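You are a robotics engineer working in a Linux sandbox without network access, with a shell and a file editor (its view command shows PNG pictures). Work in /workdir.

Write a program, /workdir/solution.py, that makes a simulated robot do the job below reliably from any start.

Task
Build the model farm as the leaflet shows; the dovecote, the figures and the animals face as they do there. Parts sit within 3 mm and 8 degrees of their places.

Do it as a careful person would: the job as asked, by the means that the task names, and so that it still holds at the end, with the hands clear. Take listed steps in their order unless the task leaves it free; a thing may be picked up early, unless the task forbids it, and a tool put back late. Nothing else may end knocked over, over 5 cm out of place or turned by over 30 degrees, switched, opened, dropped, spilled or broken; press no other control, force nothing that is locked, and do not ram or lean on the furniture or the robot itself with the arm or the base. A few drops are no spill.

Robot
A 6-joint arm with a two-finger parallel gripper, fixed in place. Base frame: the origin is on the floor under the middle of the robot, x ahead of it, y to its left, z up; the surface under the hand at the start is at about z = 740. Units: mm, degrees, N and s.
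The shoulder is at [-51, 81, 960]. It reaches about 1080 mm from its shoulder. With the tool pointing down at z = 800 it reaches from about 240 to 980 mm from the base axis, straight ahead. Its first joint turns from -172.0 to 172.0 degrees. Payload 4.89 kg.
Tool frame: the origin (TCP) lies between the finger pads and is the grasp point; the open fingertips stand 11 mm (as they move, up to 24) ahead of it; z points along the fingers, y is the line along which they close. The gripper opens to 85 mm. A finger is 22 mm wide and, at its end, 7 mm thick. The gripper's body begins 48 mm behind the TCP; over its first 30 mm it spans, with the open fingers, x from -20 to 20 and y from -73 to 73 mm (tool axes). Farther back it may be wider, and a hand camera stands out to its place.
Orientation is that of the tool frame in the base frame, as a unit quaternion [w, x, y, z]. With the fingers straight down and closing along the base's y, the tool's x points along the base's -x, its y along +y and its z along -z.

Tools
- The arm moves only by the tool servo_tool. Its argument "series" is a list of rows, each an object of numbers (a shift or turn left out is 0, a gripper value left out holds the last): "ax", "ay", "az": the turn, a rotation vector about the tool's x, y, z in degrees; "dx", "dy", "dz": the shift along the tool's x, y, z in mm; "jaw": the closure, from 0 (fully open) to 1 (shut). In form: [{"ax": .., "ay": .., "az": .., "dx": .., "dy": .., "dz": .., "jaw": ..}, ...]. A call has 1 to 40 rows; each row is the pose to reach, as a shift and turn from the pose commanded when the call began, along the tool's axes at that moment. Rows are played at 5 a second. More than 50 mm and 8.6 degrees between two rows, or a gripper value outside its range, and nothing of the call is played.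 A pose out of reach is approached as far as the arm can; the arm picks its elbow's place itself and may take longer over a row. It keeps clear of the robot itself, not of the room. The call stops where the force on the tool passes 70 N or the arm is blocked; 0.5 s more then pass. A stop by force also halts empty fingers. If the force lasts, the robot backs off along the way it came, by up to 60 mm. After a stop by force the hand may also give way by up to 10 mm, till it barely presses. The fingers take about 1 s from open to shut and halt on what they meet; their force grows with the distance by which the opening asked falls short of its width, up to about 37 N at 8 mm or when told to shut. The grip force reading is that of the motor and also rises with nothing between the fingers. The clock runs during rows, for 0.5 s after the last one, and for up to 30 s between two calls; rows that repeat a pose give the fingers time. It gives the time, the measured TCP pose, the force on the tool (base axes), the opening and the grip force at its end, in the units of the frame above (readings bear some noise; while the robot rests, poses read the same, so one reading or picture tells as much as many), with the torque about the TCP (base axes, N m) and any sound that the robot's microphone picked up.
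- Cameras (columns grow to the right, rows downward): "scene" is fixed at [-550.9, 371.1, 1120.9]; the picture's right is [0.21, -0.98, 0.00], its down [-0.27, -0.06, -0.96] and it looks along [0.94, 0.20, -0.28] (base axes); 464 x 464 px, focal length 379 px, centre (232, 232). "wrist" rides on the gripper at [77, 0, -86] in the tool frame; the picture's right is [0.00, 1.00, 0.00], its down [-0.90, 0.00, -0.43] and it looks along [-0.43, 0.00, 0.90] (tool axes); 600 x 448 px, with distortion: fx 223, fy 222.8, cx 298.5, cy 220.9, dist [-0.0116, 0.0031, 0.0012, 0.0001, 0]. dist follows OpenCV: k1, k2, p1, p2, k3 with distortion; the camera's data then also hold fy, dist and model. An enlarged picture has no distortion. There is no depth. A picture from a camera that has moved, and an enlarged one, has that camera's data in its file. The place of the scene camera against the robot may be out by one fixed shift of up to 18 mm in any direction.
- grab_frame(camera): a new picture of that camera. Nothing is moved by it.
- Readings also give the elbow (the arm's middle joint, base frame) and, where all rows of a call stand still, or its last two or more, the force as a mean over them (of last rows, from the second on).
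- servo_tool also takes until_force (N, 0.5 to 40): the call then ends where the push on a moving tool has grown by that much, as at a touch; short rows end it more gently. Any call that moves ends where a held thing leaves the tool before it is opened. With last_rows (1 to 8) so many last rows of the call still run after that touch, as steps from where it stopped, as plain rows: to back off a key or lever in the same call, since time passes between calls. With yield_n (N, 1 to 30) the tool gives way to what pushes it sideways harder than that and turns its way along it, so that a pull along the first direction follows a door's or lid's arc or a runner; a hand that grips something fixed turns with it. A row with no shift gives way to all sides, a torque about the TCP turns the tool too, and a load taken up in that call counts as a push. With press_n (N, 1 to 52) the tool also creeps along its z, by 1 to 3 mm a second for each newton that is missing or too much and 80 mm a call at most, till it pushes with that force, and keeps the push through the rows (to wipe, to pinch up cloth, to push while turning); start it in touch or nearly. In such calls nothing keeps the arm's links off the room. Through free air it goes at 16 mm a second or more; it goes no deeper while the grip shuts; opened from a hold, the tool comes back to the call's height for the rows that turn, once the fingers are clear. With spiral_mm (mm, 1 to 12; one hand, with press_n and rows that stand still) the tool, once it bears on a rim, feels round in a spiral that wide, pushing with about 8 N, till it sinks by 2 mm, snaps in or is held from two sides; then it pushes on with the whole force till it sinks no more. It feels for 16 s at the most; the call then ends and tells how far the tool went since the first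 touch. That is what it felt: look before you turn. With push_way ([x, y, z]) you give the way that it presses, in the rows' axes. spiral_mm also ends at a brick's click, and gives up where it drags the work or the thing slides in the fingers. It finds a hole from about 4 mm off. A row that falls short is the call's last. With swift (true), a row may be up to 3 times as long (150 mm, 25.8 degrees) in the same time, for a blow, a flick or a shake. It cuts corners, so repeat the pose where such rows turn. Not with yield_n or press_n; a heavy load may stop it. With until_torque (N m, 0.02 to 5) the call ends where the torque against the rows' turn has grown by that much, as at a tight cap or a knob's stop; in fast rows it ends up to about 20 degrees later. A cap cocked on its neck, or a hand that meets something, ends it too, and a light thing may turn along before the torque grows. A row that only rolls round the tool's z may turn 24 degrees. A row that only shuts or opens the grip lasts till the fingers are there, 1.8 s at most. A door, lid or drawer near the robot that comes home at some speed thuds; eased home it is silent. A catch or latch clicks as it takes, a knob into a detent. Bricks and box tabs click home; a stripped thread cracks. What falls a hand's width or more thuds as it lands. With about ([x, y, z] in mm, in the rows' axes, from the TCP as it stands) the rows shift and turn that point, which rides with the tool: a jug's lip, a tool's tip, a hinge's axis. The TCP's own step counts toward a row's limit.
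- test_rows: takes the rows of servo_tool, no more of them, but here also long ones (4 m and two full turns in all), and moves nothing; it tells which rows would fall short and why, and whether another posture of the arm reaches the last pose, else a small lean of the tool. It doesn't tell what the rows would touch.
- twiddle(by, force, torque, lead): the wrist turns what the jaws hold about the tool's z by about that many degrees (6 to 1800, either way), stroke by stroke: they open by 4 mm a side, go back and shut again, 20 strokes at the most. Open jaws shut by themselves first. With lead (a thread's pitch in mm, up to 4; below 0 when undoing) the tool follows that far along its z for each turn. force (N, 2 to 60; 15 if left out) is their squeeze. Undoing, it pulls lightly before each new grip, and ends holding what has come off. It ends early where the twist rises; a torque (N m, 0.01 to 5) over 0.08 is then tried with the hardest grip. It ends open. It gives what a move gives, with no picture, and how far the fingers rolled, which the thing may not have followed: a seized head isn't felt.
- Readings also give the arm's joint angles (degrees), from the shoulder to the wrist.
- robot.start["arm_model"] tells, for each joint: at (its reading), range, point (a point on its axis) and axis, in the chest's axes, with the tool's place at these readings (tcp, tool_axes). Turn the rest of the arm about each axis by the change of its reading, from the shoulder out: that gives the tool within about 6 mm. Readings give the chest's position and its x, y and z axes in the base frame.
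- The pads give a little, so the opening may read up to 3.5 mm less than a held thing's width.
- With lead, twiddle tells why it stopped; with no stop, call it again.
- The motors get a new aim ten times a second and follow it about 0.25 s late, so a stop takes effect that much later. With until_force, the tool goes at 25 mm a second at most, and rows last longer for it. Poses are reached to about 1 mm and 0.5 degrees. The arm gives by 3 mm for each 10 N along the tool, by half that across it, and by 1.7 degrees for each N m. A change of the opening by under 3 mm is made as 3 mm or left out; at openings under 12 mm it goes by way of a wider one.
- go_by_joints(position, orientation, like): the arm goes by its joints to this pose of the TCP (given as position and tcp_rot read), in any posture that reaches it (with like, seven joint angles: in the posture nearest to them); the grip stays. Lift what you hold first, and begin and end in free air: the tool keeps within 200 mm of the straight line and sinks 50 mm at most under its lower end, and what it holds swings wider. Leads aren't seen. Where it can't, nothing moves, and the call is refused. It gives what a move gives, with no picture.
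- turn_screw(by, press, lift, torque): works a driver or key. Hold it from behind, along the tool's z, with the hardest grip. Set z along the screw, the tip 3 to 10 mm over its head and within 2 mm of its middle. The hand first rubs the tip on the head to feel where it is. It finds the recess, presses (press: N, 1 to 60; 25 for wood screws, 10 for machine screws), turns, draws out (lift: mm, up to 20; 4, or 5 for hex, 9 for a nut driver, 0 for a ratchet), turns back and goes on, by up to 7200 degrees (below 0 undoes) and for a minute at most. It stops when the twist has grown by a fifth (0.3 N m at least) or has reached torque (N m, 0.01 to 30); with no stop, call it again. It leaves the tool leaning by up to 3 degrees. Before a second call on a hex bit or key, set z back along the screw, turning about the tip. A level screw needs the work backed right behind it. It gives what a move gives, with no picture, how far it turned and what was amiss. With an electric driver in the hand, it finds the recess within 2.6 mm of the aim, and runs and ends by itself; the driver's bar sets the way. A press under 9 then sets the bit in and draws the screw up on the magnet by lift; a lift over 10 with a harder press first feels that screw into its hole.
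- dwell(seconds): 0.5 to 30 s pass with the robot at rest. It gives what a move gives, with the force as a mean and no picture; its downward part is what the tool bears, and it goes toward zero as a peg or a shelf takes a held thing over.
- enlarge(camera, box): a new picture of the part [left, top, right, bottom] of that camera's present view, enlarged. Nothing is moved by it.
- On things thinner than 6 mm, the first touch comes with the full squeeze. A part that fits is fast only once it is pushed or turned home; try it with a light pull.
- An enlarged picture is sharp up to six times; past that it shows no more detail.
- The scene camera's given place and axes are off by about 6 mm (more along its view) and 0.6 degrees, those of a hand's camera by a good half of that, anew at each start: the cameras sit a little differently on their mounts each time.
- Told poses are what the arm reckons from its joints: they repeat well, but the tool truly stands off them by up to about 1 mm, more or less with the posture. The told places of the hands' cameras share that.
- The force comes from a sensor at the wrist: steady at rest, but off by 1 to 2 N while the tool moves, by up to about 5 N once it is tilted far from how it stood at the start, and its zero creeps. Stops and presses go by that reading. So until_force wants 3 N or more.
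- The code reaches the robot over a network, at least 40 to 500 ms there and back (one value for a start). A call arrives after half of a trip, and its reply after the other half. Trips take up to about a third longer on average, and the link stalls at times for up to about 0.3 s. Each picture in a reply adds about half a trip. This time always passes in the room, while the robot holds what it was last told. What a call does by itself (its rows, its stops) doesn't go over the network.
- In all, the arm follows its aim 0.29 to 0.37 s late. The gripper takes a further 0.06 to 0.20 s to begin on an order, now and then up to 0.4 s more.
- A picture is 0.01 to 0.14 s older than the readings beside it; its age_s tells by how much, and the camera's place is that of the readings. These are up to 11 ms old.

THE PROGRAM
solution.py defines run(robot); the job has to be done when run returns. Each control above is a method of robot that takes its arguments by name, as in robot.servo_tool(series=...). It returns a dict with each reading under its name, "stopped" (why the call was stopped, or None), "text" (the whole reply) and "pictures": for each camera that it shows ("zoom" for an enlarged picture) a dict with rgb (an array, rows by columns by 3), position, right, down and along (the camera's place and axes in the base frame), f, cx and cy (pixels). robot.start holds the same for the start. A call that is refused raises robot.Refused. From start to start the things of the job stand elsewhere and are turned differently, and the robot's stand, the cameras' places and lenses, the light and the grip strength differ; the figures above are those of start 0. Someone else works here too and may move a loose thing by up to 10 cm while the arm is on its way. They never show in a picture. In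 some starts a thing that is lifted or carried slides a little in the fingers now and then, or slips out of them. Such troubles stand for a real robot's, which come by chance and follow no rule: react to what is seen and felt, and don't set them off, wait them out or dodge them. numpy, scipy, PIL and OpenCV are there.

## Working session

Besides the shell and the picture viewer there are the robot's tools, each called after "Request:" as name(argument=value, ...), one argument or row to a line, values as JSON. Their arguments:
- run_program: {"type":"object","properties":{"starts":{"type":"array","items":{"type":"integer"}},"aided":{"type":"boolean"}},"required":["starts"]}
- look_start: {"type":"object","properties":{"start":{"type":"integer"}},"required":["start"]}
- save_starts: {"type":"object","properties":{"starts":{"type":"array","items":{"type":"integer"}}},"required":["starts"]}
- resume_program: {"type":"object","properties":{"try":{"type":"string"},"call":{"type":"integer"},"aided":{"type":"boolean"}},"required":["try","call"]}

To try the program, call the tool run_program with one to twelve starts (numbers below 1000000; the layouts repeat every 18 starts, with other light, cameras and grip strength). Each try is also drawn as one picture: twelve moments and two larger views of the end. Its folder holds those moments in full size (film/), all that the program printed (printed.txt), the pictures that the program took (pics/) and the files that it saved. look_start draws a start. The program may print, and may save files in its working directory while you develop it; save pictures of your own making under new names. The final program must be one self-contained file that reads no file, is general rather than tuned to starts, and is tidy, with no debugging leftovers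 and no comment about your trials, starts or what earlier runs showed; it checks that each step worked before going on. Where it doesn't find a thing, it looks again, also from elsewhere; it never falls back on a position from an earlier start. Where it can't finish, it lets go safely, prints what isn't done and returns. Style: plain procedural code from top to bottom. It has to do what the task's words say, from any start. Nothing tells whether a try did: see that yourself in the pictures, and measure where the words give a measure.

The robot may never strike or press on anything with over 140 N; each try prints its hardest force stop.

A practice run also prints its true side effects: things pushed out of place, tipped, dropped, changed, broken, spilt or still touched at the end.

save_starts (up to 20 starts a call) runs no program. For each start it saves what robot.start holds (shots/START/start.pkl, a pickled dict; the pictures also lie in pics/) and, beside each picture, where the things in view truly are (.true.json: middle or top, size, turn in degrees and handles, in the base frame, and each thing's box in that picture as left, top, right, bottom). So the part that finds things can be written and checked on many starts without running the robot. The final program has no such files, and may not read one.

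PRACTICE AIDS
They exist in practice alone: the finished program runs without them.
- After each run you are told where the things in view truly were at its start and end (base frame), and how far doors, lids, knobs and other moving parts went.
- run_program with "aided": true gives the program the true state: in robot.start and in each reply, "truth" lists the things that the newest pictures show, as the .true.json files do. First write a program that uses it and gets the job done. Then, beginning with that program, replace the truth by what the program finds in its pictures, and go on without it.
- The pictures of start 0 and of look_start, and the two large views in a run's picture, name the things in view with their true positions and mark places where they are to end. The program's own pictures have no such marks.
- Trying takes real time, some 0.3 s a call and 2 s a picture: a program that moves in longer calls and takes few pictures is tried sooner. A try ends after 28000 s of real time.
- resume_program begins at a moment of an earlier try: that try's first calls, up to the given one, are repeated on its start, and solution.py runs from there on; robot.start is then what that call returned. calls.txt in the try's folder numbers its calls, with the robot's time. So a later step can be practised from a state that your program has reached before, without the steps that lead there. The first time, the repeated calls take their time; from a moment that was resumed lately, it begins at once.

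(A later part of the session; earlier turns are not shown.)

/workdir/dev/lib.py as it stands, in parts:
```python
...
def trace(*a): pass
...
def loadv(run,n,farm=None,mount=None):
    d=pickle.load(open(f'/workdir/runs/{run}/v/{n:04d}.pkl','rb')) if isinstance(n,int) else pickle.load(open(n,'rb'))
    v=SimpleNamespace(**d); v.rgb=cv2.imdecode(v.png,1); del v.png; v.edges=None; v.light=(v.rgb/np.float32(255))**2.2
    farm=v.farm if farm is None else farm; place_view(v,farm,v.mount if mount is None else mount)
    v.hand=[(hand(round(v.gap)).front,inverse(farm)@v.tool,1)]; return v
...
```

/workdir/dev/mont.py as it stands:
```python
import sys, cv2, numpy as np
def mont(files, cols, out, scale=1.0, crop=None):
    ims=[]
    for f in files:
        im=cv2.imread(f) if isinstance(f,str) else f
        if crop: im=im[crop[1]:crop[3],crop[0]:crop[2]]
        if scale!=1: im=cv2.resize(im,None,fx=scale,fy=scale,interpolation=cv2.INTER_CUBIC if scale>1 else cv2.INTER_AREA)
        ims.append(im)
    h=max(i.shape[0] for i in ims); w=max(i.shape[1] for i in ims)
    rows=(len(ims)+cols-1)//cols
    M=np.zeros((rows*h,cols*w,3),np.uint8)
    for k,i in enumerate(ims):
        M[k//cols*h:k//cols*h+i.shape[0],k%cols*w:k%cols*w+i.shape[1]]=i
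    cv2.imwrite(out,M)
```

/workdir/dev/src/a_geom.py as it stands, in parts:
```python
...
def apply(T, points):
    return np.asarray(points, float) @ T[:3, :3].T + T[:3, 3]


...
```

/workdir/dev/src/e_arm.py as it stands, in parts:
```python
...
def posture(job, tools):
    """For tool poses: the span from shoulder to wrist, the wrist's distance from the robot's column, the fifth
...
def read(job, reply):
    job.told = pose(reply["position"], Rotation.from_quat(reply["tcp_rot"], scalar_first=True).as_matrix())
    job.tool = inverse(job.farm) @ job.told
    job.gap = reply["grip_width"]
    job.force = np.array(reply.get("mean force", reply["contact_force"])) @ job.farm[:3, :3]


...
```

```bash
cd /workdir/dev; sort -k2 -n /tmp/mon.txt | tail -2; python sm.py 021_start{0,2,3,9,14,16} | cut -c1-260
```

```text
15:23:34 2533 13 1.04
15:24:04 2606 13 2.51
== 021_start0
88 short wall HOP c25 w38 T0.85 g38.0 h0.85
144 short wall c14 w38 T0.81 g38.0 h0.88 h0.87 s1.00 d0.8 T0.92
178 short wall HOP c29 w38 T0.95 g38.0 h0.90
212 short wall c15 w38 T0.93 g38.0 h0.88 h0.89 s1.00 d0.8 T0.77
246 long wall c1 w12 T0.98 g11.9 h1.00 h1.00 s0.99 d0.7 T1.00
281 post c2 w14 T0.94 g13.9 h0.96 h0.79 s1.00 d0.4 T0.90
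313 post c2 w14 T1.00 g13.9 h0.86 H#159:0.74>0.98[0,0,1d] s1.00 d9.2 SP0.3 T0.99
344 donkey c6 w17 T0.99 g16.8 h0.96 h0.81 s1.00 d1.1 T0.95
378 beam c5 w18 T0.87 g18.2 h0.85 h0.82 s0.78 d0.8 T0.96
412 barn roof c3 w18 T0.79 g18.2 h0.66 h0.77 s1.00 d0.0 T0.81
446 well c2 w38 T1.00 g38.0 h0.84 h0.87 s1.00 d0.4 T1.00
481 dovecote foot c1 w48 T0.98 g47.9 h0.89 h0.80 s1.00 d-0.3 T0.95
515 canopy c7 w40 T0.90 g39.9 H#249:0.57>0.98[1,1,-5d] h0.98 s1.00 d0.5 T0.97
557 dovecote loft c1 w48 T0.97 g47.9 h0.99 h0.98 s0.78 d0.2 T0.98
586 dovecote roof c3 w56 T0.98 g56.1 h0.96 h0.89 s1.00 d0.4 T0.97
618 finial c4 w14 T1.00 g13.5 h0.95 h0.92 s0.99 d0.6 T0.80
652 cypress c10 w21 T0.87 g20.8 h0.75 h0.73 snan d0.8 T0.86
701 cypress c5 w24 T0.91 g24.1 H#325:0.40>0.66[-0,-0,-8d] h0.59 s0.85 d12.2 SP11.0 H#333:0.41>0.71[-0,-0,-2d] H#335:0.39>0.61[0,4,-2d] s0.98 d-2.3 T0.85
764 sheep c2 w34 T0.98 g33.3 h0.39 h0.48 s0.98 d6.8 SP0.2 T0.84
806 shepherd c3 w19 T0.90 g19.1 H#364:0.65>0.87[1,1,-4d] h0.82 s0.85 d10.0 SP0.9 T0.77
839 flower seller c4 w14 T0.86 g13.2 h0.89 h0.85 s0.84 d0.4 T0.77
871 hen keeper c1 w19 T0.85 g19.1 H#395:0.59>0.87[-0,0,-1d] h0.87 s1.00 d0.9 T0.75
== 021_start2
87 short wall c1 w12 T0.99 g12.0 h1.00 h1.00 s0.98 d0.3 T1.00
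140 short wall c1 w38 T0.99 g40.4 h0.94 h0.90 s1.00 d0.0 T0.94
171 long wall c1 w12 T1.00 g12.0 h1.00 h1.00 s1.00 d0.3 T0.99
205 post c2 w14 T0.99 g14.0 h0.81 h0.79 s1.00 d0.2 T1.00
241 post c2 w14 T0.99 g14.0 H#130:0.46>0.72[1,4,-5d] h0.70 s1.00 d5.8 SP-3.6 T1.00
278 donkey c7 w17 T1.00 g16.8 h1.00 h0.96 s1.00 d1.0 T0.94
311 beam c7 w18 T0.90 g18.0 h0.98 h0.98 snan d0.2 T0.94
344 barn roof c3 w18 T0.87 g18.0 h0.72 h0.80 s0.99 d-0.2 T0.86
373 well c2 w38 T0.99 g38.0 h1.00 h0.85 s1.00 d0.2 T0.96
407 dovecote foot c1 w48 T1.00 g48.0 h1.00 h0.98 s1.00 d-0.1 T0.97
436 canopy HOP c34 w4 T0.99 g4.4 h0.59
472 canopy c10 w40 T0.98 g40.0 h0.99 h0.97 s1.00 d0.3 T0.92
506 dovecote loft c1 w48 T0.92 g48.0 h0.95 h0.97 s0.81 d0.0 T1.00
535 dovecote roof c3 w56 T0.99 g56.0 h0.96 h0.95 s1.00 d0.1 T0.99
575 finial c5 w14 T0.95 g14.0 h0.85 h0.83 s0.99 d0.1 T0.85
614 cypress c10 w21 T0.89 g21.2 h0.60 h0.57 snan d0.5 T0.85
660 cypress c5 w24 T0.92 g24.0 h0.82 h0.67 s0.99 d0.2 T0.84
695 sheep c2 w34 T0.97 g33.6 h0.63 h0.70 s0.97 d0.2 T0.81
726 shepherd c4 w19 T0.91 g19.2 h0.61 h0.77 s0.93 d1.1 T0.84
759 flower seller c4 w14 T0.83 g13.2 h0.92 h0.84 s0.90 d0.8 T0.80
791 hen keeper c1 w19 T0.88 g19.2 h0.69 h0.71 s1.00 d8.9 SP1.0 T0.79
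== 021_start3
88 short wall c1 w12 T0.99 g12.0 h0.90 h0.90 s1.00 d0.1 T1.00
139 short wall c1 w38 T0.96 g38.1 h0.82 H#87:0.73>0.97[0,0,-1d] s1.00 d0.7 T0.96
174 long wall c1 w12 T0.97 g12.0 h1.00 h1.00 s1.00 d0.2 T1.00
209 post c2 w14 T0.98 g14.1 H#115:0.72>0.96[-0,-1,-2d] h0.81 s0.96 d8.8 SP0.8 T1.00
248 post c2 w14 T0.99 g14.1 h0.98 h0.79 s1.00 d0.7 T0.99
278 donkey c8 w17 T0.97 g16.8 h0.75 h0.74 s1.00 d11.0 SP2.4 h0.74 h0.75 s1.00 d11.1 d11.2 d11.1 d9.7 d11.3 d11.1 d2.8 SP1.2 T0.89
369 beam c8 w18 T0.45 g0.0 <beam 0.27 [-74. -3. 73.] t0 y1> <beam 1.10 [ -74. -236. -3.] t89 y178>
397 beam HOP c34 w12 T0.95 g12.0 h0.92
427 beam c10 w18 T0.96 g17.9 h0.83 h0.92 s0.98 d0.1 T0.94
460 barn roof c3 w18 T0.86 g17.9 h0.62 h0.63 s1.00 d0.1 T0.80
495 well c2 w38 T1.00 g38.1 h0.88 h0.86 s0.94 d10.8 SP0.6 T0.99
531 dovecote foot c1 w48 T0.88 g48.0 h0.79 h0.84 s0.90 d0.4 T0.99
564 canopy c4 w40 T1.00 g40.0 h1.00 h0.98 s0.99 d0.0 T0.99
600 dovecote loft c1 w48 T0.99 g48.0 h0.99 h0.99 s0.86 d0.1 T0.99
629 dovecote roof c3 w56 T0.99 g56.0 h0.96 h0.94 s0.95 d0.1 T0.99
662 finial c5 w14 T0.95 g13.6 h0.76 h0.84 s0.97 d0.1 T0.93
701 cypress c10 w21 T0.92 g21.1 H#338:0.42>0.88[-3,13,-0d] h0.73 snan d-12.1 T0.82
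747 cypress c4 w24 T0.92 g24.0 h0.85 h0.73 s0.99 d0.6 T0.85
779 sheep c2 w34 T0.98 g33.3 h0.70 H#371:0.61>0.84[-1,8,-8d] s0.96 d2.0 T0.32 <sheep 0.27 [-72. -60. 10.] t0 y0> <sheep 0.88 [-73. -69. 29.] t90 y-1>
822 sheep HOP c26 w32 T0.82 g32.0 h0.77
848 sheep c14 w34 T0.93 g33.6 h0.75 h0.83 s0.96 d8.8 d9.4 d10.5 d0.4 T0.83
893 shepherd c4 w19 T0.89 g19.5 h0.77 h0.90 s0.98 d0.9 T0.82
924 flower seller c4 w14 T0.85 g13.1 h0.87 h0.88 s0.42 d0.9 T0.78
956 hen keeper c1 w19 T0.87 g19.2 h0.85 h0.90 s0.95 d8.8 SP0.3 T0.78
== 021_start9
103 short wall c10 w12 T0.95 g12.1 h0.99 h0.97 s0.98 d0.8 T0.99
162 short wall c17 w38
168 short wall c17 w38
169 short wall c17 w38
171 short wall c17 w38
172 short wall c17 w38
174 short wall c17 w38
175 short wall c17 w38
176 short wall c17 w38
== 021_start14
104 short wall c1 w12 T1.00 g12.0 h1.00 h1.00 s1.00 d-0.1 T1.00
161 short wall c1 w12 T0.97 g12.0 h0.91 h0.93 s0.95 d0.7 T1.00
195 long wall c1 w12 T0.96 g12.0 h1.00 h0.99 s1.00 d0.8 T0.99
232 post c2 w14 T1.00 g14.0 h0.70 h0.63 s0.92 d0.5 T0.98
268 post c2 w14 T1.00 g14.0 h0.75 h0.88 s0.89 d0.5 T1.00 <donkey 0.05 [-220. 10. 0.] t0 y-179> <donkey 0.87 [-338. -211. -2.] t91 y179>
384 donkey HOP c28 w48 T0.99 g50.4 H#193:0.77>0.99[-0,0,0d]
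427 donkey c6 w17 T0.95 g17.2 H#205:0.45>0.94[0,0,-1d] h0.99 s1.00 d-0.2 T0.92
459 beam c3 w18 T0.70 g18.0 h0.84 h0.84 snan d-0.1 T0.89
496 barn roof c3 w18 T0.85 g18.0 h0.72 h0.70 s0.99 d-0.2 T0.79
529 well c2 w38 T0.99 g38.0 h0.85 H#252:0.78>0.99[-1,1,-1d] s1.00 d0.1 T1.00
568 dovecote foot c1 w48 T0.97 g48.0 h0.93 h0.94 s0.89 d0.3 T0.99
605 canopy HOP c27 w40 T0.98 g40.0 h0.99
643 canopy c10 w40 T0.97 g40.0 h0.97 h0.96 s1.00 d0.3 T0.92
678 dovecote loft c1 w48 T0.98 g48.0 h0.91 h0.99 s0.86 d-0.0 T0.97
712 dovecote roof c3 w56 T0.99 g56.0 h0.96 h0.96 s1.00 d-0.1 T0.94
748 finial c4 w14 T0.98 g14.0 h0.86 h0.98 s0.99 d0.4 T0.91
786 cypress c10 w21 T0.86 g21.2 h0.57 h0.47 snan d8.6 d0.7 T0.85
845 cypress c5 w24 T0.91 g24.4 h0.84 h0.68 s0.99 d9.5 SP-3.6 T0.84
900 sheep c2 w34 T0.95 g33.2 h0.75 h0.70 s0.96 d0.7 T0.75
936 shepherd c4 w19 T0.90 g19.2 h0.71 h0.73 s0.90 d0.8 T0.81
973 flower seller c4 w14 T0.85 g13.2 h0.77 h0.78 s0.85 d9.0 SP-0.9 T0.77
1026 hen keeper c1 w19 T0.90 g19.2 h0.87 h0.67 s1.00 d0.7 T0.73
== 021_start16
94 short wall c1 w12 T1.00 g12.2 h0.93 h0.92 s0.99 d0.0 T1.00
152 short wall c1 w38 T0.95 g40.0 h0.87 h0.90 s1.00 d8.5 SP0.2 T0.93
205 long wall c1 w12 T1.00 g12.2 h1.00 h1.00 s1.00 d-0.1 T1.00
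241 post c2 w14 T1.00 g14.1 h0.84 h0.91 s1.00 d0.1 T0.91
275 post c3 w14 T0.97 g14.1 h0.88 h0.82 s1.00 d0.2 T0.99
308 donkey c6 w17 T0.96 g16.6 h0.79 h0.95 s0.99 d0.8 T0.90
343 beam c11 w18 T0.89 g17.9 h0.97 h0.97 snan d-0.0 T0.95
381 barn roof c3 w18 T0.68 g17.9 h0.60 h0.56 s1.00 d1.2 T0.80
413 well c2 w38 T0.99 g38.1 h0.86 h0.85 s1.00 d-0.2 T0.99
452 dovecote foot c1 w48 T0.98 g48.0 h0.87 h0.89 s0.99 d-0.1 T0.97
484 canopy HOP c27 w40 T0.92 g40.0 h0.98
524 canopy c11 w40 T0.67 g40.0 H#235:0.42>0.95[-2,3,6d] h0.92 s1.00 d11.9 SP10.4 H#243:0.67>1.00[1,1,1d] h1.00 s1.00 d-1.0 T1.00
588 dovecote loft c1 w48 T0.97 g48.0 h0.99 h0.92 s0.91 d-0.0 T0.98
619 dovecote roof c3 w56 T0.98 g56.0 h0.92 h0.95 s1.00 d-0.2 T0.92
653 finial c4 w14 T0.97 g13.4 h0.88 h0.85 s0.98 d0.3 T0.79
690 cypress c10 w21 T0.85 g20.8 h0.74 d-0.5 T0.91
740 cypress c5 w24 T0.93 g24.0 H#318:0.53>0.91[-0,-0,-1d] h0.90 s0.94 d0.7 T0.89
781 sheep c2 w34 T0.99 g33.3 h0.78 h0.81 s0.89 d0.5 T0.82
815 shepherd c4 w19 T0.92 g19.2 h0.80 H#350:0.75>0.96[1,0,-4d] s0.99 d9.0 SP0.1 T0.80
852 flower seller c4 w19 T0.81 g19.2 h0.88 h0.86 s0.83 d0.4 T0.77
884 hen keeper c1 w19 T0.85 g19.2 h0.87 h0.82 s0.79 d0.4 T0.75
```

View /workdir/runs/021_start0/film.png

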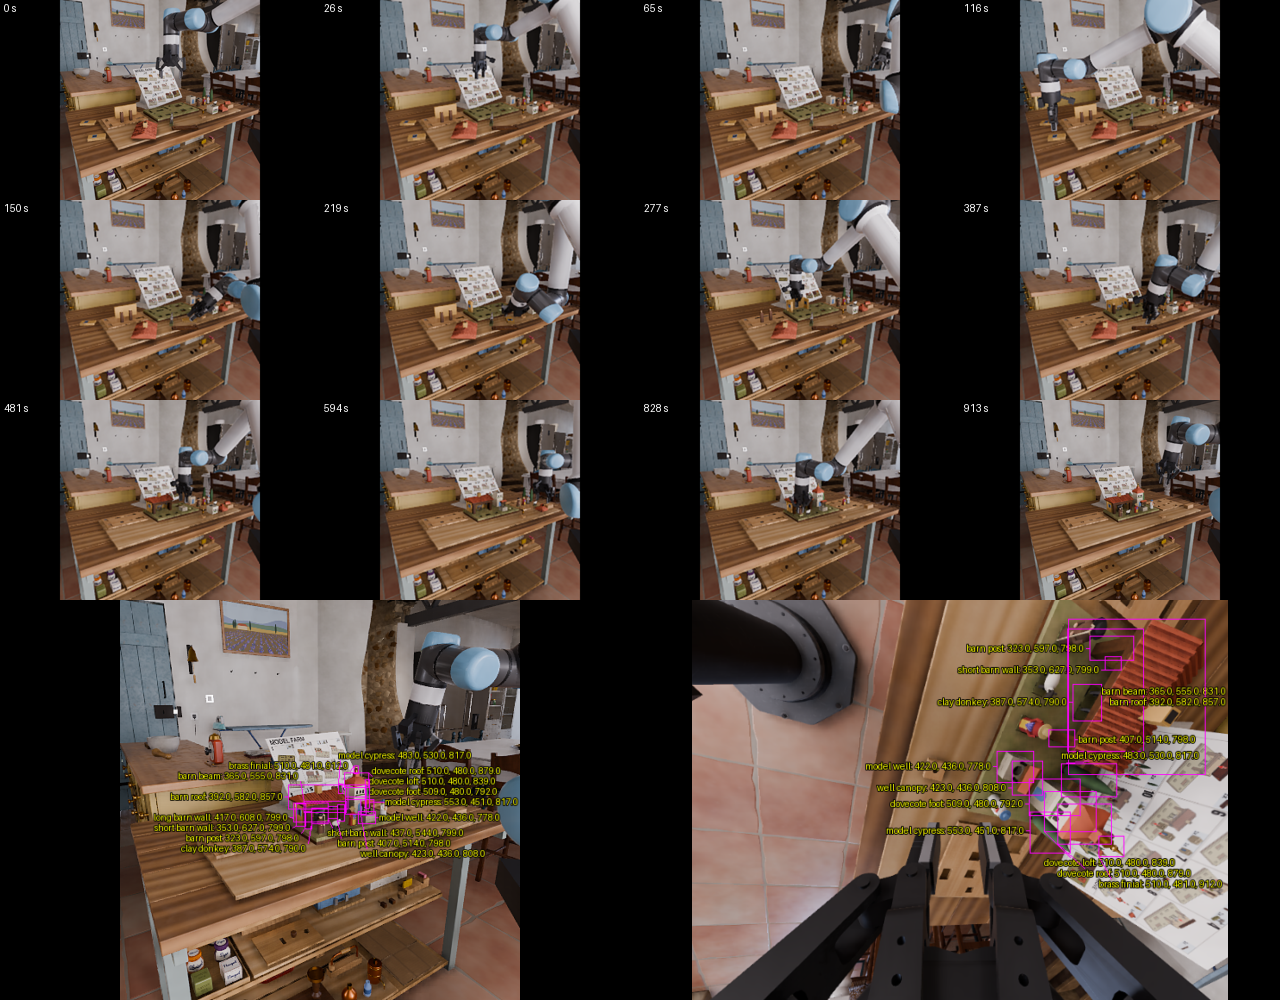

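```bash
cd /workdir/dev; grep -A4 -E '^\[16[28]s.*PLAN' ../runs/021_start9/trace.txt | sed -E 's/  +/ /g' | cut -c1-700; grep -h -E "out of reach|short|blocked" ../runs/021_start*/trace.txt | grep '  mv' | sed -E 's/  +/ /g' | cut -c1-330 | head
```

```text
[162s real 242 cpu 33] PLAN short wall True 16.7 38 16 [-23.11 0. 50.71] y [0. 1. 0.] z [ 0.71 0. -0.71] from [-432.33 52.63 -6. ] to [-16. 39. 10.]
 mv t=167.8 at [-500.05 37.69 128.04] err [13.53 -0.41 79.1 ] [ 1.4 -1.03 3.59] F [-0.57 0.57 0.5 ] gap 53.7 0.1 ['out of reach, approached as far as the arm can: row 21 (row 21: joint 3 at its end (1 is at the shoulder); short by 14.0 mm and 4.0 degrees)']
[168s real 246 cpu 34] PLAN short wall True 16.7 38 16 [-23.11 0. 50.71] y [0. 1. 0.] z [ 0.71 0. -0.71] from [-432.33 52.63 -6. ] to [-16. 39. 10.]
 mv t=169.3 at [-504.01 36.27 88.54] err [ 9.57 -1.83 39.6 ] [ 0.98 -0.43 1.92] F [-0.57 0.14 0.7 ] gap 53.7 0.2 ['out of reach, approached as far as the arm can: row 2 (row 2: joint 3 at its end (1 is at the shoulder); short by 40.0 mm and 2.0 degrees)']
[169s real 248 cpu 34] PLAN short wall True 16.7 38 16 [-23.11 0. 50.71] y [0. 1. 0.] z [ 0.71 0. -0.71] from [-432.33 52.63 -6. ] to [-16. 39. 10.]
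 mv t=170.7 at [-506.27 35.99 77.34] err [ 7.3 -2.11 28.4 ] [ 0.74 -0.97 1.47] F [-0.78 0.49 0.4 ] gap 53.7 0.1 ['out of reach, approached as far as the arm can: row 1 (row 1: joint 3 at its end (1 is at the shoulder); short by 30.0 mm and 2.0 degrees)']
[171s real 250 cpu 34] PLAN short wall True 16.7 38 16 [-23.11 0. 50.71] y [0. 1. 0.] z [ 0.71 0. -0.71] from [-432.33 52.63 -6. ] to [-16. 39. 10.]
 mv t=320.9 at [-121.97 -276.96 260.4 ] err [173.16 0.29 0.16] [-0.13 0.15 -0.52] F [ 0.14 -0.28 -1.2 ] gap 20.0 0.0 ["out of reach, approached as far as the arm can: row 3 (row 3: the arm would meet the robot's body; short by 14.0 mm and 0.0 degrees)"]
 mv t=36.6 at [ -55.46 -128.84 253. ] err [ 0.45 83.04 -0.48] [ 0.36 -0.23 -0.24] F [ 0.28 -0.28 -1.2 ] gap 85.1 0.1 ["out of reach, approached as far as the arm can: row 3 (row 3: the arm would meet the robot's body; short by 8.0 mm and 0.0 degrees)"]
 mv t=39.4 at [ -56.46 -129.55 253.2 ] err [279.46 82.33 -0.28] [ 0.38 -0.08 -0.26] F [ 0.21 0.07 -1.2 ] gap 85.1 0.0 ["out of reach, approached as far as the arm can: row 1 (row 1: the arm would meet the robot's body; short by 40.0 mm and 0.0 degrees)"]
 mv t=52.3 at [-293.82 -211.13 252.9 ] err [-69.6 0.82 -0.98] [ 2.1 -0.8 -15.96] F [-0.28 -1.13 -0.5 ] gap 85.1 0.0 ["out of reach, approached as far as the arm can: row 11 (row 11: the arm would meet the robot's body; short by 10.0 mm and 2.0 degrees)"]
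 mv t=391.1 at [ -90.16 -262.69 219.5 ] err [-276.31 -0.71 -0.13] [ 16.88 -3. -43.89] F [ 0. -0.85 -0.3 ] gap 33.9 0.2 ["out of reach, approached as far as the arm can: row 4 (row 4: the arm would meet the robot's body; short by 35.0 mm and 6.0 degrees)"]
 mv t=396.9 at [ -80.89 -266.01 229.8 ] err [ 24.9 144.24 21.06] [-3.29 5.31 11.84] F [ 0. -0.85 0.4 ] gap 33.9 0.1 ["out of reach, approached as far as the arm can: row 5 (row 5: the arm would meet the robot's body; short by 25.0 mm and 2.0 degrees)"]
 mv t=167.8 at [-500.05 37.69 128.04] err [13.53 -0.41 79.1 ] [ 1.4 -1.03 3.59] F [-0.57 0.57 0.5 ] gap 53.7 0.1 ['out of reach, approached as far as the arm can: row 21 (row 21: joint 3 at its end (1 is at the shoulder); short by 14.0 mm and 4.0 degrees)']
 mv t=169.3 at [-504.01 36.27 88.54] err [ 9.57 -1.83 39.6 ] [ 0.98 -0.43 1.92] F [-0.57 0.14 0.7 ] gap 53.7 0.2 ['out of reach, approached as far as the arm can: row 2 (row 2: joint 3 at its end (1 is at the shoulder); short by 40.0 mm and 2.0 degrees)']
 mv t=170.7 at [-506.27 35.99 77.34] err [ 7.3 -2.11 28.4 ] [ 0.74 -0.97 1.47] F [-0.78 0.49 0.4 ] gap 53.7 0.1 ['out of reach, approached as far as the arm can: row 1 (row 1: joint 3 at its end (1 is at the shoulder); short by 30.0 mm and 2.0 degrees)']
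 mv t=172.2 at [-506.98 35.28 68.24] err [ 6.6 -2.82 19.3 ] [ 0.84 -0.25 0.84] F [-0.71 0.42 0.8 ] gap 53.7 0.0 ['out of reach, approached as far as the arm can: row 1 (row 1: joint 3 at its end (1 is at the shoulder); short by 20.0 mm and 1.0 degrees)']
```

```bash
cd /workdir/dev; grep -l "robot's body" ../runs/021_start*/trace.txt; for r in 0 2 3 9 14 16; do grep -A1 "robot's body" ../runs/021_start$r/trace.txt | grep snap | tr '\n' ' '; echo " <- $r"; done; cat > t15.py <<'EOF'
from lib import *
import re
for run in sys.argv[1:]:
    L=open(f'/workdir/runs/{run}/trace.txt').read().split('\n')
    for i,l in enumerate(L):
        if 'out of reach' in l:
            for m in L[i+1:i+3]:
                if m.startswith('  snap'):
                    v=loadv(run,int(m.split()[1])); job=SimpleNamespace(farm=np.eye(4),shoulder=np.array([-51,81,960.]))
                    sp,rad,ax,roll=posture(job,v.tool); print(run,l[5:12],l.split('(row')[1][4:40],'tcp',v.tool[:3,3].round(),'z',v.tool[:3,2],'x',v.tool[:3,0],'span %.0f rad %.0f roll %.0f'%(sp,rad,roll),'wrist',(v.tool[:3,3]-242*v.tool[:3,2]).round()); break
EOF
python t15.py 021_start{0,2,3,9,14,16} 018_start{1,5,17}; python - <<'EOF'
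import pickle,numpy as np
np.set_printoptions(suppress=True,precision=1,linewidth=200)
for s in (0,9,16):
    d=pickle.load(open(f'/workdir/shots/{s}/start.pkl','rb')); print(d['chest position'],d['arm_model']['point'][0],d['position'],d['joint angles'])
print(d['arm_model'])
EOF
cat ../runs/021_start9/calls.txt | sed -n '100,104p' | cut -c1-400
```

```text
../runs/021_start14/trace.txt
../runs/021_start16/trace.txt
../runs/021_start3/trace.txt
 <- 0
 <- 2
  snap 191   snap 195  <- 3
 <- 9
  snap 147  <- 14
  snap 22   snap 24   snap 32  <- 16
021_start3 t=391.1 the arm would meet the robot's body; tcp [207. 348. 971.] z [ 0.15  0.03 -0.99] x [-0.52 -0.85 -0.11] span 318 rad 341 roll -32 wrist [ 171.  340. 1210.]
021_start3 t=396.9 the arm would meet the robot's body; tcp [212. 339. 981.] z [ 0.21 -0.04 -0.98] x [ 0.2  -0.98  0.09] span 325 rad 343 roll -74 wrist [ 162.  350. 1218.]
021_start9 t=177.7 joint 3 at its end (1 is at the shou tcp [157. 818. 842.] z [ 0.58 -0.38 -0.72] x [ 0.58 -0.41  0.7 ] span 732 rad 833 roll -62 wrist [  16.  911. 1016.]
021_start9 t=179.1 joint 3 at its end (1 is at the shou tcp [157. 818. 842.] z [ 0.58 -0.38 -0.72] x [ 0.58 -0.41  0.7 ] span 732 rad 833 roll -62 wrist [  16.  911. 1016.]
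021_start14 t=320.9 the arm would meet the robot's body; tcp [ 279.  325. 1013.] z [ 0.17  0.17 -0.97] x [ 0.11 -0.98 -0.15] span 353 rad 354 roll -82 wrist [ 239.  284. 1248.]
021_start16 t=36.6  the arm would meet the robot's body; tcp [ 290.  312. 1005.] z [ 0.24  0.06 -0.97] x [-0.24 -0.96 -0.12] span 345 rad 356 roll -60 wrist [ 232.  297. 1240.]
021_start16 t=39.4  the arm would meet the robot's body; tcp [ 288.  312. 1006.] z [ 0.24  0.06 -0.97] x [-0.24 -0.96 -0.12] span 345 rad 355 roll -60 wrist [ 230.  297. 1240.]
021_start16 t=52.3   the arm would meet the robot's body tcp [  63.  422. 1005.] z [ 0.09  0.21 -0.97] x [-0.85 -0.49 -0.18] span 314 rad 305 roll 16 wrist [  41.  372. 1241.]
018_start5 t=684.9 the arm would meet the robot's body; tcp [ 224.  223. 1005.] z [ 0.18  0.04 -0.98] x [-0.76  0.63 -0.11] span 296 rad 267 roll 39 wrist [ 181.  213. 1243.]
018_start5 t=688.5 the arm would meet the robot's body; tcp [ 224.  223. 1005.] z [ 0.18  0.04 -0.98] x [-0.76  0.63 -0.11] span 296 rad 267 roll 39 wrist [ 181.  213. 1243.]
018_start5 t=692.0 the arm would meet the robot's body; tcp [ 224.  223. 1005.] z [ 0.18  0.04 -0.98] x [-0.76  0.63 -0.11] span 296 rad 267 roll 39 wrist [ 181.  213. 1243.]
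018_start5 t=695.5 the arm would meet the robot's body; tcp [ 224.  223. 1005.] z [ 0.18  0.04 -0.98] x [-0.76  0.63 -0.11] span 296 rad 267 roll 39 wrist [ 181.  213. 1243.]
018_start5 t=699.0 the arm would meet the robot's body; tcp [ 224.  223. 1005.] z [ 0.18  0.04 -0.98] x [-0.76  0.63 -0.11] span 296 rad 267 roll 39 wrist [ 181.  213. 1243.]
018_start5 t=702.6 the arm would meet the robot's body; tcp [ 224.  223. 1005.] z [ 0.18  0.04 -0.98] x [-0.76  0.63 -0.11] span 296 rad 267 roll 39 wrist [ 181.  213. 1243.]
018_start5 t=871.3 the arm would meet the robot's body; tcp [ 224.  222. 1006.] z [ 0.18  0.04 -0.98] x [-0.77  0.63 -0.11] span 296 rad 266 roll 39 wrist [ 181.  211. 1243.]
018_start5 t=874.7 the arm would meet the robot's body; tcp [ 225.  224. 1006.] z [ 0.18  0.04 -0.98] x [-0.77  0.63 -0.11] span 297 rad 268 roll 39 wrist [ 182.  213. 1244.]
018_start5 t=878.2 the arm would meet the robot's body; tcp [ 225.  224. 1006.] z [ 0.18  0.04 -0.98] x [-0.77  0.63 -0.11] span 297 rad 268 roll 39 wrist [ 182.  213. 1244.]
018_start5 t=881.6 the arm would meet the robot's body; tcp [ 225.  224. 1006.] z [ 0.18  0.04 -0.98] x [-0.77  0.63 -0.11] span 297 rad 268 roll 39 wrist [ 182.  213. 1244.]
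018_start5 t=885.1 the arm would meet the robot's body; tcp [ 225.  224. 1006.] z [ 0.18  0.04 -0.98] x [-0.77  0.63 -0.11] span 297 rad 268 roll 39 wrist [ 182.  213. 1244.]
018_start5 t=888.6 the arm would meet the robot's body; tcp [ 225.  224. 1006.] z [ 0.18  0.04 -0.98] x [-0.77  0.63 -0.11] span 297 rad 268 roll 39 wrist [ 182.  213. 1244.]
018_start5 t=1057. the arm would meet the robot's body; tcp [ 224.  222. 1004.] z [ 0.18  0.04 -0.98] x [-0.76  0.64 -0.11] span 296 rad 266 roll 39 wrist [ 181.  212. 1242.]
018_start5 t=1061. the arm would meet the robot's body; tcp [ 225.  224. 1005.] z [ 0.18  0.04 -0.98] x [-0.76  0.64 -0.11] span 297 rad 268 roll 39 wrist [ 182.  213. 1243.]
018_start5 t=1064. the arm would meet the robot's body; tcp [ 225.  224. 1005.] z [ 0.18  0.04 -0.98] x [-0.76  0.64 -0.11] span 297 rad 268 roll 39 wrist [ 182.  213. 1243.]
018_start5 t=1068. the arm would meet the robot's body; tcp [ 225.  224. 1005.] z [ 0.18  0.04 -0.98] x [-0.76  0.64 -0.11] span 297 rad 268 roll 39 wrist [ 182.  213. 1243.]
018_start5 t=1071. the arm would meet the robot's body; tcp [ 225.  224. 1005.] z [ 0.18  0.04 -0.98] x [-0.76  0.64 -0.11] span 297 rad 268 roll 39 wrist [ 182.  213. 1243.]
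018_start5 t=1075. the arm would meet the robot's body; tcp [ 225.  224. 1005.] z [ 0.18  0.04 -0.98] x [-0.76  0.64 -0.11] span 297 rad 268 roll 39 wrist [ 182.  213. 1243.]
018_start5 t=1152. the arm would meet the robot's body; tcp [-118.  405.  966.] z [ 0.17  0.17 -0.97] x [-0.9   0.42 -0.08] span 282 rad 303 roll 108 wrist [-160.  364. 1201.]
018_start5 t=1156. the arm would meet the robot's body; tcp [-118.  405.  966.] z [ 0.17  0.17 -0.97] x [-0.9   0.42 -0.08] span 281 rad 302 roll 108 wrist [-159.  363. 1201.]
018_start5 t=1159. the arm would meet the robot's body; tcp [-118.  405.  966.] z [ 0.17  0.17 -0.97] x [-0.9   0.42 -0.08] span 281 rad 302 roll 108 wrist [-159.  363. 1201.]
018_start5 t=1163. the arm would meet the robot's body; tcp [-118.  405.  966.] z [ 0.17  0.17 -0.97] x [-0.9   0.42 -0.08] span 281 rad 302 roll 108 wrist [-159.  363. 1201.]
018_start5 t=1166. the arm would meet the robot's body; tcp [-118.  405.  966.] z [ 0.17  0.17 -0.97] x [-0.9   0.42 -0.08] span 281 rad 302 roll 108 wrist [-159.  363. 1201.]
018_start5 t=1170. the arm would meet the robot's body; tcp [-115.  405.  966.] z [ 0.17  0.17 -0.97] x [-0.9   0.43 -0.09] span 281 rad 302 roll 108 wrist [-157.  364. 1201.]
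018_start5 t=1337. the arm would meet the robot's body; tcp [-116.  404.  965.] z [ 0.17  0.18 -0.97] x [-0.9   0.42 -0.08] span 278 rad 300 roll 108 wrist [-157.  362. 1199.]
018_start5 t=1340. the arm would meet the robot's body; tcp [-115.  404.  965.] z [ 0.17  0.18 -0.97] x [-0.9   0.42 -0.08] span 278 rad 300 roll 108 wrist [-156.  361. 1199.]
018_start5 t=1344. the arm would meet the robot's body; tcp [-113.  403.  965.] z [ 0.17  0.18 -0.97] x [-0.9   0.42 -0.08] span 277 rad 298 roll 107 wrist [-155.  361. 1200.]
018_start5 t=1347. the arm would meet the robot's body; tcp [-112.  403.  965.] z [ 0.17  0.18 -0.97] x [-0.9   0.42 -0.08] span 277 rad 298 roll 107 wrist [-153.  361. 1199.]
018_start5 t=1351. the arm would meet the robot's body; tcp [-112.  403.  965.] z [ 0.17  0.18 -0.97] x [-0.9   0.42 -0.08] span 277 rad 298 roll 107 wrist [-153.  361. 1199.]
018_start5 t=1354. the arm would meet the robot's body; tcp [-111.  403.  965.] z [ 0.17  0.18 -0.97] x [-0.9   0.42 -0.08] span 276 rad 297 roll 107 wrist [-152.  360. 1199.]
018_start5 t=1522. the arm would meet the robot's body; tcp [-116.  405.  965.] z [ 0.18  0.17 -0.97] x [-0.9   0.42 -0.09] span 280 rad 302 roll 108 wrist [-159.  363. 1200.]
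018_start5 t=1525. the arm would meet the robot's body; tcp [-116.  404.  965.] z [ 0.18  0.17 -0.97] x [-0.9   0.42 -0.09] span 279 rad 301 roll 108 wrist [-158.  363. 1200.]
018_start5 t=1529. the arm would meet the robot's body; tcp [-116.  404.  965.] z [ 0.18  0.17 -0.97] x [-0.9   0.42 -0.09] span 279 rad 301 roll 108 wrist [-158.  363. 1200.]
018_start5 t=1532. the arm would meet the robot's body; tcp [-116.  404.  965.] z [ 0.18  0.17 -0.97] x [-0.9   0.42 -0.09] span 279 rad 301 roll 108 wrist [-158.  363. 1200.]
018_start5 t=1536. the arm would meet the robot's body; tcp [-116.  404.  965.] z [ 0.18  0.17 -0.97] x [-0.9   0.42 -0.09] span 279 rad 301 roll 108 wrist [-158.  363. 1200.]
018_start5 t=1539. the arm would meet the robot's body; tcp [-113.  404.  965.] z [ 0.18  0.17 -0.97] x [-0.9   0.43 -0.09] span 279 rad 300 roll 108 wrist [-155.  363. 1199.]
018_start5 t=1707. the arm would meet the robot's body; tcp [-116.  405.  966.] z [ 0.17  0.17 -0.97] x [-0.9   0.42 -0.08] span 281 rad 302 roll 108 wrist [-157.  364. 1201.]
018_start5 t=1710. the arm would meet the robot's body; tcp [-115.  405.  966.] z [ 0.17  0.17 -0.97] x [-0.9   0.42 -0.08] span 281 rad 301 roll 108 wrist [-156.  363. 1201.]
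018_start5 t=1713. the arm would meet the robot's body; tcp [-115.  405.  966.] z [ 0.17  0.17 -0.97] x [-0.9   0.42 -0.08] span 281 rad 301 roll 108 wrist [-156.  363. 1201.]
018_start5 t=1717. the arm would meet the robot's body; tcp [-115.  405.  966.] z [ 0.17  0.17 -0.97] x [-0.9   0.42 -0.08] span 281 rad 301 roll 108 wrist [-156.  363. 1201.]
018_start5 t=1720. the arm would meet the robot's body; tcp [-115.  405.  966.] z [ 0.17  0.17 -0.97] x [-0.9   0.42 -0.08] span 281 rad 301 roll 108 wrist [-156.  363. 1201.]
018_start5 t=1724. the arm would meet the robot's body; tcp [-113.  405.  966.] z [ 0.17  0.17 -0.97] x [-0.9   0.43 -0.08] span 280 rad 301 roll 108 wrist [-155.  363. 1201.]
018_start17 t=842.1 the arm would meet the robot's body; tcp [ 240.  198. 1011.] z [ 0.23 -0.07 -0.97] x [-0.62  0.76 -0.2 ] span 297 rad 270 roll 50 wrist [ 184.  214. 1246.]
018_start17 t=844.9 the arm would meet the robot's body; tcp [ 240.  198. 1011.] z [ 0.23 -0.07 -0.97] x [-0.62  0.76 -0.2 ] span 297 rad 270 roll 50 wrist [ 184.  214. 1246.]
018_start17 t=847.8 the arm would meet the robot's body; tcp [ 240.  198. 1011.] z [ 0.23 -0.07 -0.97] x [-0.62  0.76 -0.2 ] span 297 rad 270 roll 50 wrist [ 184.  214. 1246.]
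018_start17 t=850.6 the arm would meet the robot's body; tcp [ 240.  198. 1011.] z [ 0.23 -0.07 -0.97] x [-0.62  0.76 -0.2 ] span 297 rad 270 roll 50 wrist [ 184.  214. 1246.]
018_start17 t=853.3 the arm would meet the robot's body; tcp [ 240.  198. 1011.] z [ 0.23 -0.07 -0.97] x [-0.62  0.76 -0.2 ] span 297 rad 270 roll 50 wrist [ 184.  214. 1246.]
018_start17 t=856.1 the arm would meet the robot's body; tcp [ 240.  198. 1011.] z [ 0.23 -0.07 -0.97] x [-0.62  0.76 -0.2 ] span 297 rad 270 roll 50 wrist [ 184.  214. 1246.]
018_start17 t=908.5 the arm would meet the robot's body; tcp [-119.  409.  970.] z [ 0.02  0.15 -0.99] x [0.81 0.57 0.1 ] span 289 rad 300 roll -138 wrist [-124.  372. 1209.]
018_start17 t=916.0  the arm would meet the robot's body tcp [-173.  396.  934.] z [ 0.11  0.39 -0.91] x [0.05 0.92 0.4 ] span 207 rad 265 roll -174 wrist [-199.  301. 1155.]
018_start17 t=920.2 the arm would meet the robot's body; tcp [-172.  396.  934.] z [ 0.11  0.39 -0.91] x [0.05 0.92 0.4 ] span 207 rad 264 roll -174 wrist [-198.  301. 1155.]
018_start17 t=922.9 the arm would meet the robot's body; tcp [-170.  395.  934.] z [ 0.11  0.39 -0.91] x [0.05 0.92 0.4 ] span 205 rad 263 roll -175 wrist [-196.  300. 1155.]
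018_start17 t=925.7 the arm would meet the robot's body; tcp [-168.  395.  934.] z [ 0.11  0.39 -0.91] x [0.06 0.91 0.4 ] span 205 rad 262 roll -174 wrist [-194.  300. 1155.]
018_start17 t=928.4 the arm would meet the robot's body; tcp [-166.  395.  935.] z [ 0.11  0.39 -0.91] x [0.06 0.91 0.4 ] span 205 rad 261 roll -174 wrist [-192.  300. 1156.]
018_start17 t=931.2 the arm would meet the robot's body; tcp [-163.  395.  936.] z [ 0.12  0.38 -0.92] x [0.11 0.91 0.39] span 208 rad 263 roll -172 wrist [-191.  303. 1158.]
018_start17 t=1071. the arm would meet the robot's body; tcp [-118.  409.  971.] z [ 0.03  0.15 -0.99] x [0.82 0.57 0.11] span 290 rad 300 roll -137 wrist [-125.  372. 1210.]
018_start17 t=1079.  the arm would meet the robot's body tcp [-173.  396.  934.] z [ 0.1   0.4  -0.91] x [0.04 0.91 0.4 ] span 206 rad 264 roll -174 wrist [-198.  300. 1155.]
018_start17 t=1084. the arm would meet the robot's body; tcp [-172.  395.  934.] z [ 0.1   0.4  -0.91] x [0.04 0.91 0.4 ] span 205 rad 262 roll -175 wrist [-197.  299. 1155.]
018_start17 t=1086. the arm would meet the robot's body; tcp [-172.  395.  934.] z [ 0.1   0.4  -0.91] x [0.04 0.91 0.4 ] span 205 rad 262 roll -175 wrist [-197.  299. 1155.]
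018_start17 t=1089. the arm would meet the robot's body; tcp [-172.  395.  934.] z [ 0.1   0.4  -0.91] x [0.04 0.91 0.4 ] span 205 rad 262 roll -175 wrist [-197.  299. 1155.]
018_start17 t=1092. the arm would meet the robot's body; tcp [-172.  395.  934.] z [ 0.1   0.4  -0.91] x [0.04 0.91 0.4 ] span 205 rad 262 roll -175 wrist [-197.  299. 1155.]
018_start17 t=1095. the arm would meet the robot's body; tcp [-172.  395.  934.] z [ 0.11  0.4  -0.91] x [0.05 0.91 0.4 ] span 205 rad 263 roll -174 wrist [-197.  299. 1155.]
018_start17 t=1235. the arm would meet the robot's body; tcp [-119.  409.  970.] z [ 0.02  0.15 -0.99] x [0.82 0.57 0.11] span 290 rad 301 roll -137 wrist [-125.  373. 1210.]
018_start17 t=1242.  the arm would meet the robot's body tcp [-172.  396.  934.] z [ 0.1   0.4  -0.91] x [0.04 0.91 0.4 ] span 205 rad 263 roll -175 wrist [-197.  300. 1155.]
018_start17 t=1247. the arm would meet the robot's body; tcp [-172.  396.  934.] z [ 0.1   0.4  -0.91] x [0.04 0.91 0.4 ] span 205 rad 263 roll -175 wrist [-197.  300. 1155.]
018_start17 t=1250. the arm would meet the robot's body; tcp [-172.  396.  934.] z [ 0.1   0.4  -0.91] x [0.04 0.91 0.4 ] span 205 rad 263 roll -175 wrist [-197.  300. 1154.]
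018_start17 t=1252. the arm would meet the robot's body; tcp [-172.  396.  934.] z [ 0.1   0.4  -0.91] x [0.04 0.91 0.4 ] span 205 rad 263 roll -175 wrist [-197.  300. 1155.]
018_start17 t=1255. the arm would meet the robot's body; tcp [-172.  396.  934.] z [ 0.1   0.4  -0.91] x [0.04 0.91 0.4 ] span 205 rad 263 roll -175 wrist [-197.  300. 1154.]
018_start17 t=1258. the arm would meet the robot's body; tcp [-171.  396.  934.] z [ 0.11  0.4  -0.91] x [0.05 0.91 0.4 ] span 205 rad 263 roll -174 wrist [-196.  300. 1154.]
018_start17 t=1398. the arm would meet the robot's body; tcp [-120.  408.  970.] z [ 0.03  0.15 -0.99] x [0.81 0.58 0.11] span 289 rad 300 roll -138 wrist [-126.  371. 1210.]
018_start17 t=1406.  the arm would meet the robot's body tcp [-170.  398.  936.] z [ 0.1   0.39 -0.92] x [0.06 0.92 0.4 ] span 209 rad 265 roll -174 wrist [-195.  303. 1157.]
018_start17 t=1410. the arm would meet the robot's body; tcp [-170.  398.  936.] z [ 0.1   0.39 -0.92] x [0.07 0.92 0.4 ] span 209 rad 265 roll -174 wrist [-194.  304. 1157.]
018_start17 t=1413. the arm would meet the robot's body; tcp [-168.  397.  936.] z [ 0.1   0.39 -0.92] x [0.07 0.92 0.4 ] span 208 rad 263 roll -174 wrist [-193.  303. 1157.]
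018_start17 t=1416. the arm would meet the robot's body; tcp [-166.  397.  936.] z [ 0.1   0.39 -0.92] x [0.08 0.91 0.4 ] span 206 rad 261 roll -175 wrist [-189.  302. 1157.]
018_start17 t=1419. the arm would meet the robot's body; tcp [-165.  396.  936.] z [ 0.1   0.38 -0.92] x [0.08 0.92 0.39] span 208 rad 263 roll -174 wrist [-189.  304. 1158.]
018_start17 t=1421. the arm would meet the robot's body; tcp [-162.  397.  937.] z [ 0.1   0.38 -0.92] x [0.11 0.91 0.39] span 209 rad 262 roll -173 wrist [-187.  305. 1159.]
018_start17 t=1584.  the arm would meet the robot's body tcp [ 83. 410. 971.] z [-0.06  0.23 -0.97] x [-0.96 -0.28 -0.01] span 299 rad 311 roll 20 wrist [  97.  355. 1206.]
018_start17 t=1591. the arm would meet the robot's body; tcp [-102.  410.  967.] z [ 0.14  0.18 -0.97] x [-0.91  0.42 -0.06] span 280 rad 298 roll 104 wrist [-136.  367. 1203.]
018_start17 t=1596. the arm would meet the robot's body; tcp [-101.  409.  967.] z [ 0.14  0.18 -0.97] x [-0.91  0.42 -0.06] span 279 rad 298 roll 103 wrist [-135.  366. 1203.]
018_start17 t=1598. the arm would meet the robot's body; tcp [-100.  409.  967.] z [ 0.15  0.17 -0.97] x [-0.9   0.42 -0.06] span 280 rad 298 roll 104 wrist [-135.  367. 1203.]
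018_start17 t=1601. the arm would meet the robot's body; tcp [-99. 408. 967.] z [ 0.15  0.17 -0.97] x [-0.9   0.42 -0.06] span 279 rad 297 roll 104 wrist [-134.  366. 1203.]
018_start17 t=1604. the arm would meet the robot's body; tcp [-99. 408. 967.] z [ 0.15  0.17 -0.97] x [-0.9   0.42 -0.06] span 279 rad 297 roll 104 wrist [-134.  366. 1203.]
018_start17 t=1607. the arm would meet the robot's body; tcp [-99. 408. 967.] z [ 0.15  0.17 -0.97] x [-0.9   0.42 -0.06] span 279 rad 297 roll 104 wrist [-134.  366. 1203.]
018_start17 t=1747. the arm would meet the robot's body; tcp [-119.  408.  970.] z [ 0.02  0.16 -0.99] x [0.82 0.57 0.11] span 287 rad 299 roll -138 wrist [-124.  371. 1209.]
018_start17 t=1754.  the arm would meet the robot's body tcp [-172.  395.  933.] z [ 0.11  0.4  -0.91] x [0.04 0.91 0.4 ] span 205 rad 263 roll -174 wrist [-200.  298. 1154.]
018_start17 t=1758. the arm would meet the robot's body; tcp [-171.  395.  933.] z [ 0.11  0.4  -0.91] x [0.04 0.91 0.4 ] span 205 rad 263 roll -174 wrist [-199.  299. 1154.]
018_start17 t=1761. the arm would meet the robot's body; tcp [-171.  395.  933.] z [ 0.11  0.4  -0.91] x [0.04 0.91 0.4 ] span 205 rad 263 roll -174 wrist [-199.  299. 1154.]
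018_start17 t=1764. the arm would meet the robot's body; tcp [-171.  395.  933.] z [ 0.11  0.4  -0.91] x [0.04 0.91 0.4 ] span 205 rad 263 roll -174 wrist [-199.  299. 1154.]
018_start17 t=1767. the arm would meet the robot's body; tcp [-171.  395.  933.] z [ 0.11  0.4  -0.91] x [0.04 0.91 0.4 ] span 205 rad 263 roll -174 wrist [-199.  299. 1154.]
018_start17 t=1769. the arm would meet the robot's body; tcp [-171.  395.  933.] z [ 0.11  0.4  -0.91] x [0.05 0.91 0.4 ] span 204 rad 262 roll -174 wrist [-197.  299. 1154.]
[0.1, -0.0, 960.0] [60.0, 0.0, 0.0] [254.7, 492.3, 1003.0] [53.8, 6.1, 0.0, 104.4, 110.5, 90.1, 53.8]
[0.1, -0.0, 959.9] [60.0, 0.0, 0.0] [524.0, 199.2, 999.4] [7.8, 3.0, 0.0, 108.5, 111.5, 90.0, 7.8]
[-0.1, 0.1, 959.9] [60.0, 0.0, 0.0] [287.2, 462.6, 1057.5] [48.8, 2.0, 0.0, 100.5, 102.6, 90.0, 48.7]
{'at': [48.77, 2.01, 0.0, 100.55, 102.6, 90.0, 48.73], 'range': [[-170.0, 170.0], [-95.0, 112.0], [0.0, 0.0], [2.0, 164.0], [-66.0, 273.0], [-170.0, 170.0], [-175.0, 175.0]], 'point': [[60.0, 0.0, 0.0], [-43.8, 91.0, 0.0], [-43.8, 91.0, 0.0], [64.6, 15.8, 424.7], [316.8, 303.6, 339.5], [221.3, 387.3, 339.5], [287.2, 462.5, 239.5]], 'axis': [[0.0, 0.0, 1.0], [-0.752, 0.6591, 0.0], [0.0, 0.0, 0.0], [-0.752, 0.6591, 0.0], [0.752, -0.6591, 0.0], [-0.6591, -0.752, -0.0006], [0.0004, 0.0004, -1.0]], 'slides': [False, False, False, False, False, False, False], 'tcp': [287.3, 462.6, 97.5], 'tool_axes': [[-1.0, -0.0006, -0.0004], [-0.0006, 1.0, 0.0004], [0.0004, 0.0004, -1.0]]}
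100 203.8 s enlarge
101 206.9 s servo_tool
102 207.1 s enlarge
103 212.5 s servo_tool
104 212.7 s enlarge
```

```bash
cd /workdir/dev; sed -i 's/np.array(\[-51,81,960.\])/np.array([60,0,960.])/' t5.py lib.py t15.py; cat > t15.py <<'EOF'
from lib import *
import re
def arm(T):
    job=SimpleNamespace(farm=np.eye(4),shoulder=np.array([60,0,960.])); S=job.shoulder
    sp,rad,ax,roll=posture(job,T); w=T[:3,3]-242*T[:3,2]-S
    sw=np.arctan2(w[1],w[0])-np.arcsin(133.9/rad); out=np.array([np.cos(sw),np.sin(sw),0]); ac=np.array([-np.sin(sw),np.cos(sw),0])
    p=w+100*ax; a=np.array([p@out,p[2]]); d=np.linalg.norm(a); al=np.arctan2(a[1],a[0])+np.arccos(np.clip((425**2+d*d-392**2)/(2*425*d),-1,1))
    F=np.c_[out,ac,Z]; el=np.degrees(np.arccos(np.clip((d*d-425**2-392**2)/(2*425*392),-1,1)))
    def dist(P):
        q=(P-S)@F; u=np.array([np.cos(al),0,np.sin(al)]); r=q-(0,138,0); t=np.clip(r@u,0,425); return np.linalg.norm(r-t*u),q
    return sp,rad,roll,el,90-np.degrees(al),dist
if __name__=='__main__':
  seen=set(); good=[]
  for run in sys.argv[1:]:
    L=open(f'/workdir/runs/{run}/trace.txt').read().split('\n'); bad=set()
    for i,l in enumerate(L):
        if 'out of reach' in l and L[i+1].startswith('  snap'):
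            v=loadv(run,int(L[i+1].split()[1])); bad.add(int(L[i+1].split()[1])); key=tuple((v.tool[:3,3]/15).round())
            if key in seen: continue
            seen.add(key); sp,rad,roll,el,sh,dist=arm(v.tool)
            print(run,l.split('(row')[1][4:20],'span %.0f rad %.0f roll %.0f el %.0f sh %.0f'%(sp,rad,roll,el,sh),*['%s %.0f %s'%(n,dist(apply(v.tool,p))[0],dist(apply(v.tool,p))[1].round()) for n,p in (('tcp',(0,0,0)),('cam',(85,0,-86)),('palm',(0,0,-130)))])
    for f in glob.glob(f'/workdir/runs/{run}/v/*.pkl'):
        if int(f[-8:-4]) in bad: continue
        T=pickle.load(open(f,'rb'))['tool']; sp,rad,roll,el,sh,dist=arm(T); good.append((sp,rad,el,sh,*[dist(apply(T,p))[0] for p in ((0,0,0),(85,0,-86),(0,0,-130))]))
  good=np.array(good); print(np.percentile(good,[0,.5,2,98,100],axis=0))
EOF
python t15.py 021_start{0,2,3,9,14,16} 018_start{1,5,17}
```

```text
021_start3 the arm would me span 332 rad 357 roll -8 el 132 sh -17 tcp 362 [361. 111.  11.] cam 282 [267. 107.  87.] palm 371 [345. 123. 139.]
021_start9 joint 3 at its e span 817 rad 912 roll -52 el 0 sh 83 tcp 462 [ 824.  -16. -118.] cam 431 [822. -15.   3.] palm 456 [866.  65. -24.]
021_start14 the arm would me span 338 rad 336 roll -61 el 131 sh -22 tcp 369 [365. 145.  53.] cam 337 [305.  67. 123.] palm 377 [334. 139. 179.]
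021_start16 the arm would me span 337 rad 343 roll -39 el 131 sh -20 tcp 375 [371. 111.  45.] cam 318 [286.  66. 118.] palm 380 [342. 123. 171.]
021_start16  the arm would m span 360 rad 373 roll 41 el 128 sh -15 tcp 405 [402. 128.  45.] cam 342 [321. 186. 113.] palm 405 [373. 131. 172.]
018_start5 the arm would me span 286 rad 245 roll 66 el 139 sh -41 tcp 253 [249. 123.  45.] cam 243 [200. 204. 120.] palm 284 [225. 129. 173.]
018_start5 the arm would me span 380 rad 425 roll 126 el 125 sh -5 tcp 438 [435.  84.   6.] cam 482 [475. 169.  83.] palm 428 [418. 111. 133.]
018_start5 the arm would me span 374 rad 419 roll 126 el 126 sh -5 tcp 434 [430.  85.   5.] cam 476 [470. 170.  81.] palm 424 [412. 111. 131.]
018_start17 the arm would me span 290 rad 248 roll 76 el 139 sh -41 tcp 259 [251.  94.  51.] cam 253 [218. 190. 118.] palm 290 [228. 116. 177.]
018_start17 the arm would me span 376 rad 415 roll -118 el 125 sh -7 tcp 429 [429. 124.  10.] cam 472 [455.  53. 104.] palm 423 [410. 129. 139.]
018_start17  the arm would m span 323 rad 397 roll -157 el 134 sh -1 tcp 458 [453.  75. -26.] cam 503 [496.  64.  87.] palm 414 [410. 107.  93.]
018_start17 the arm would me span 322 rad 396 roll -158 el 134 sh -1 tcp 458 [453.  75. -26.] cam 503 [496.  65.  87.] palm 413 [410. 107.  93.]
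018_start17  the arm would m span 323 rad 396 roll -158 el 134 sh -2 tcp 457 [453.  78. -24.] cam 503 [496.  67.  88.] palm 414 [410. 108.  95.]
018_start17  the arm would m span 326 rad 357 roll 46 el 133 sh -16 tcp 374 [372. 172.  11.] cam 323 [298. 219.  94.] palm 374 [350. 152. 137.]
[[212.16 231.05  22.94 -44.77 213.67 194.21 246.46]
 [230.57 256.09  23.75 -39.24 227.89 223.16 265.6 ]
 [293.95 328.71  27.98 -19.   351.78 300.78 333.59]
 [792.81 845.94 138.07  55.29 619.37 599.68 538.41]
 [800.71 872.44 150.25  68.12 635.72 617.6  541.41]]
```

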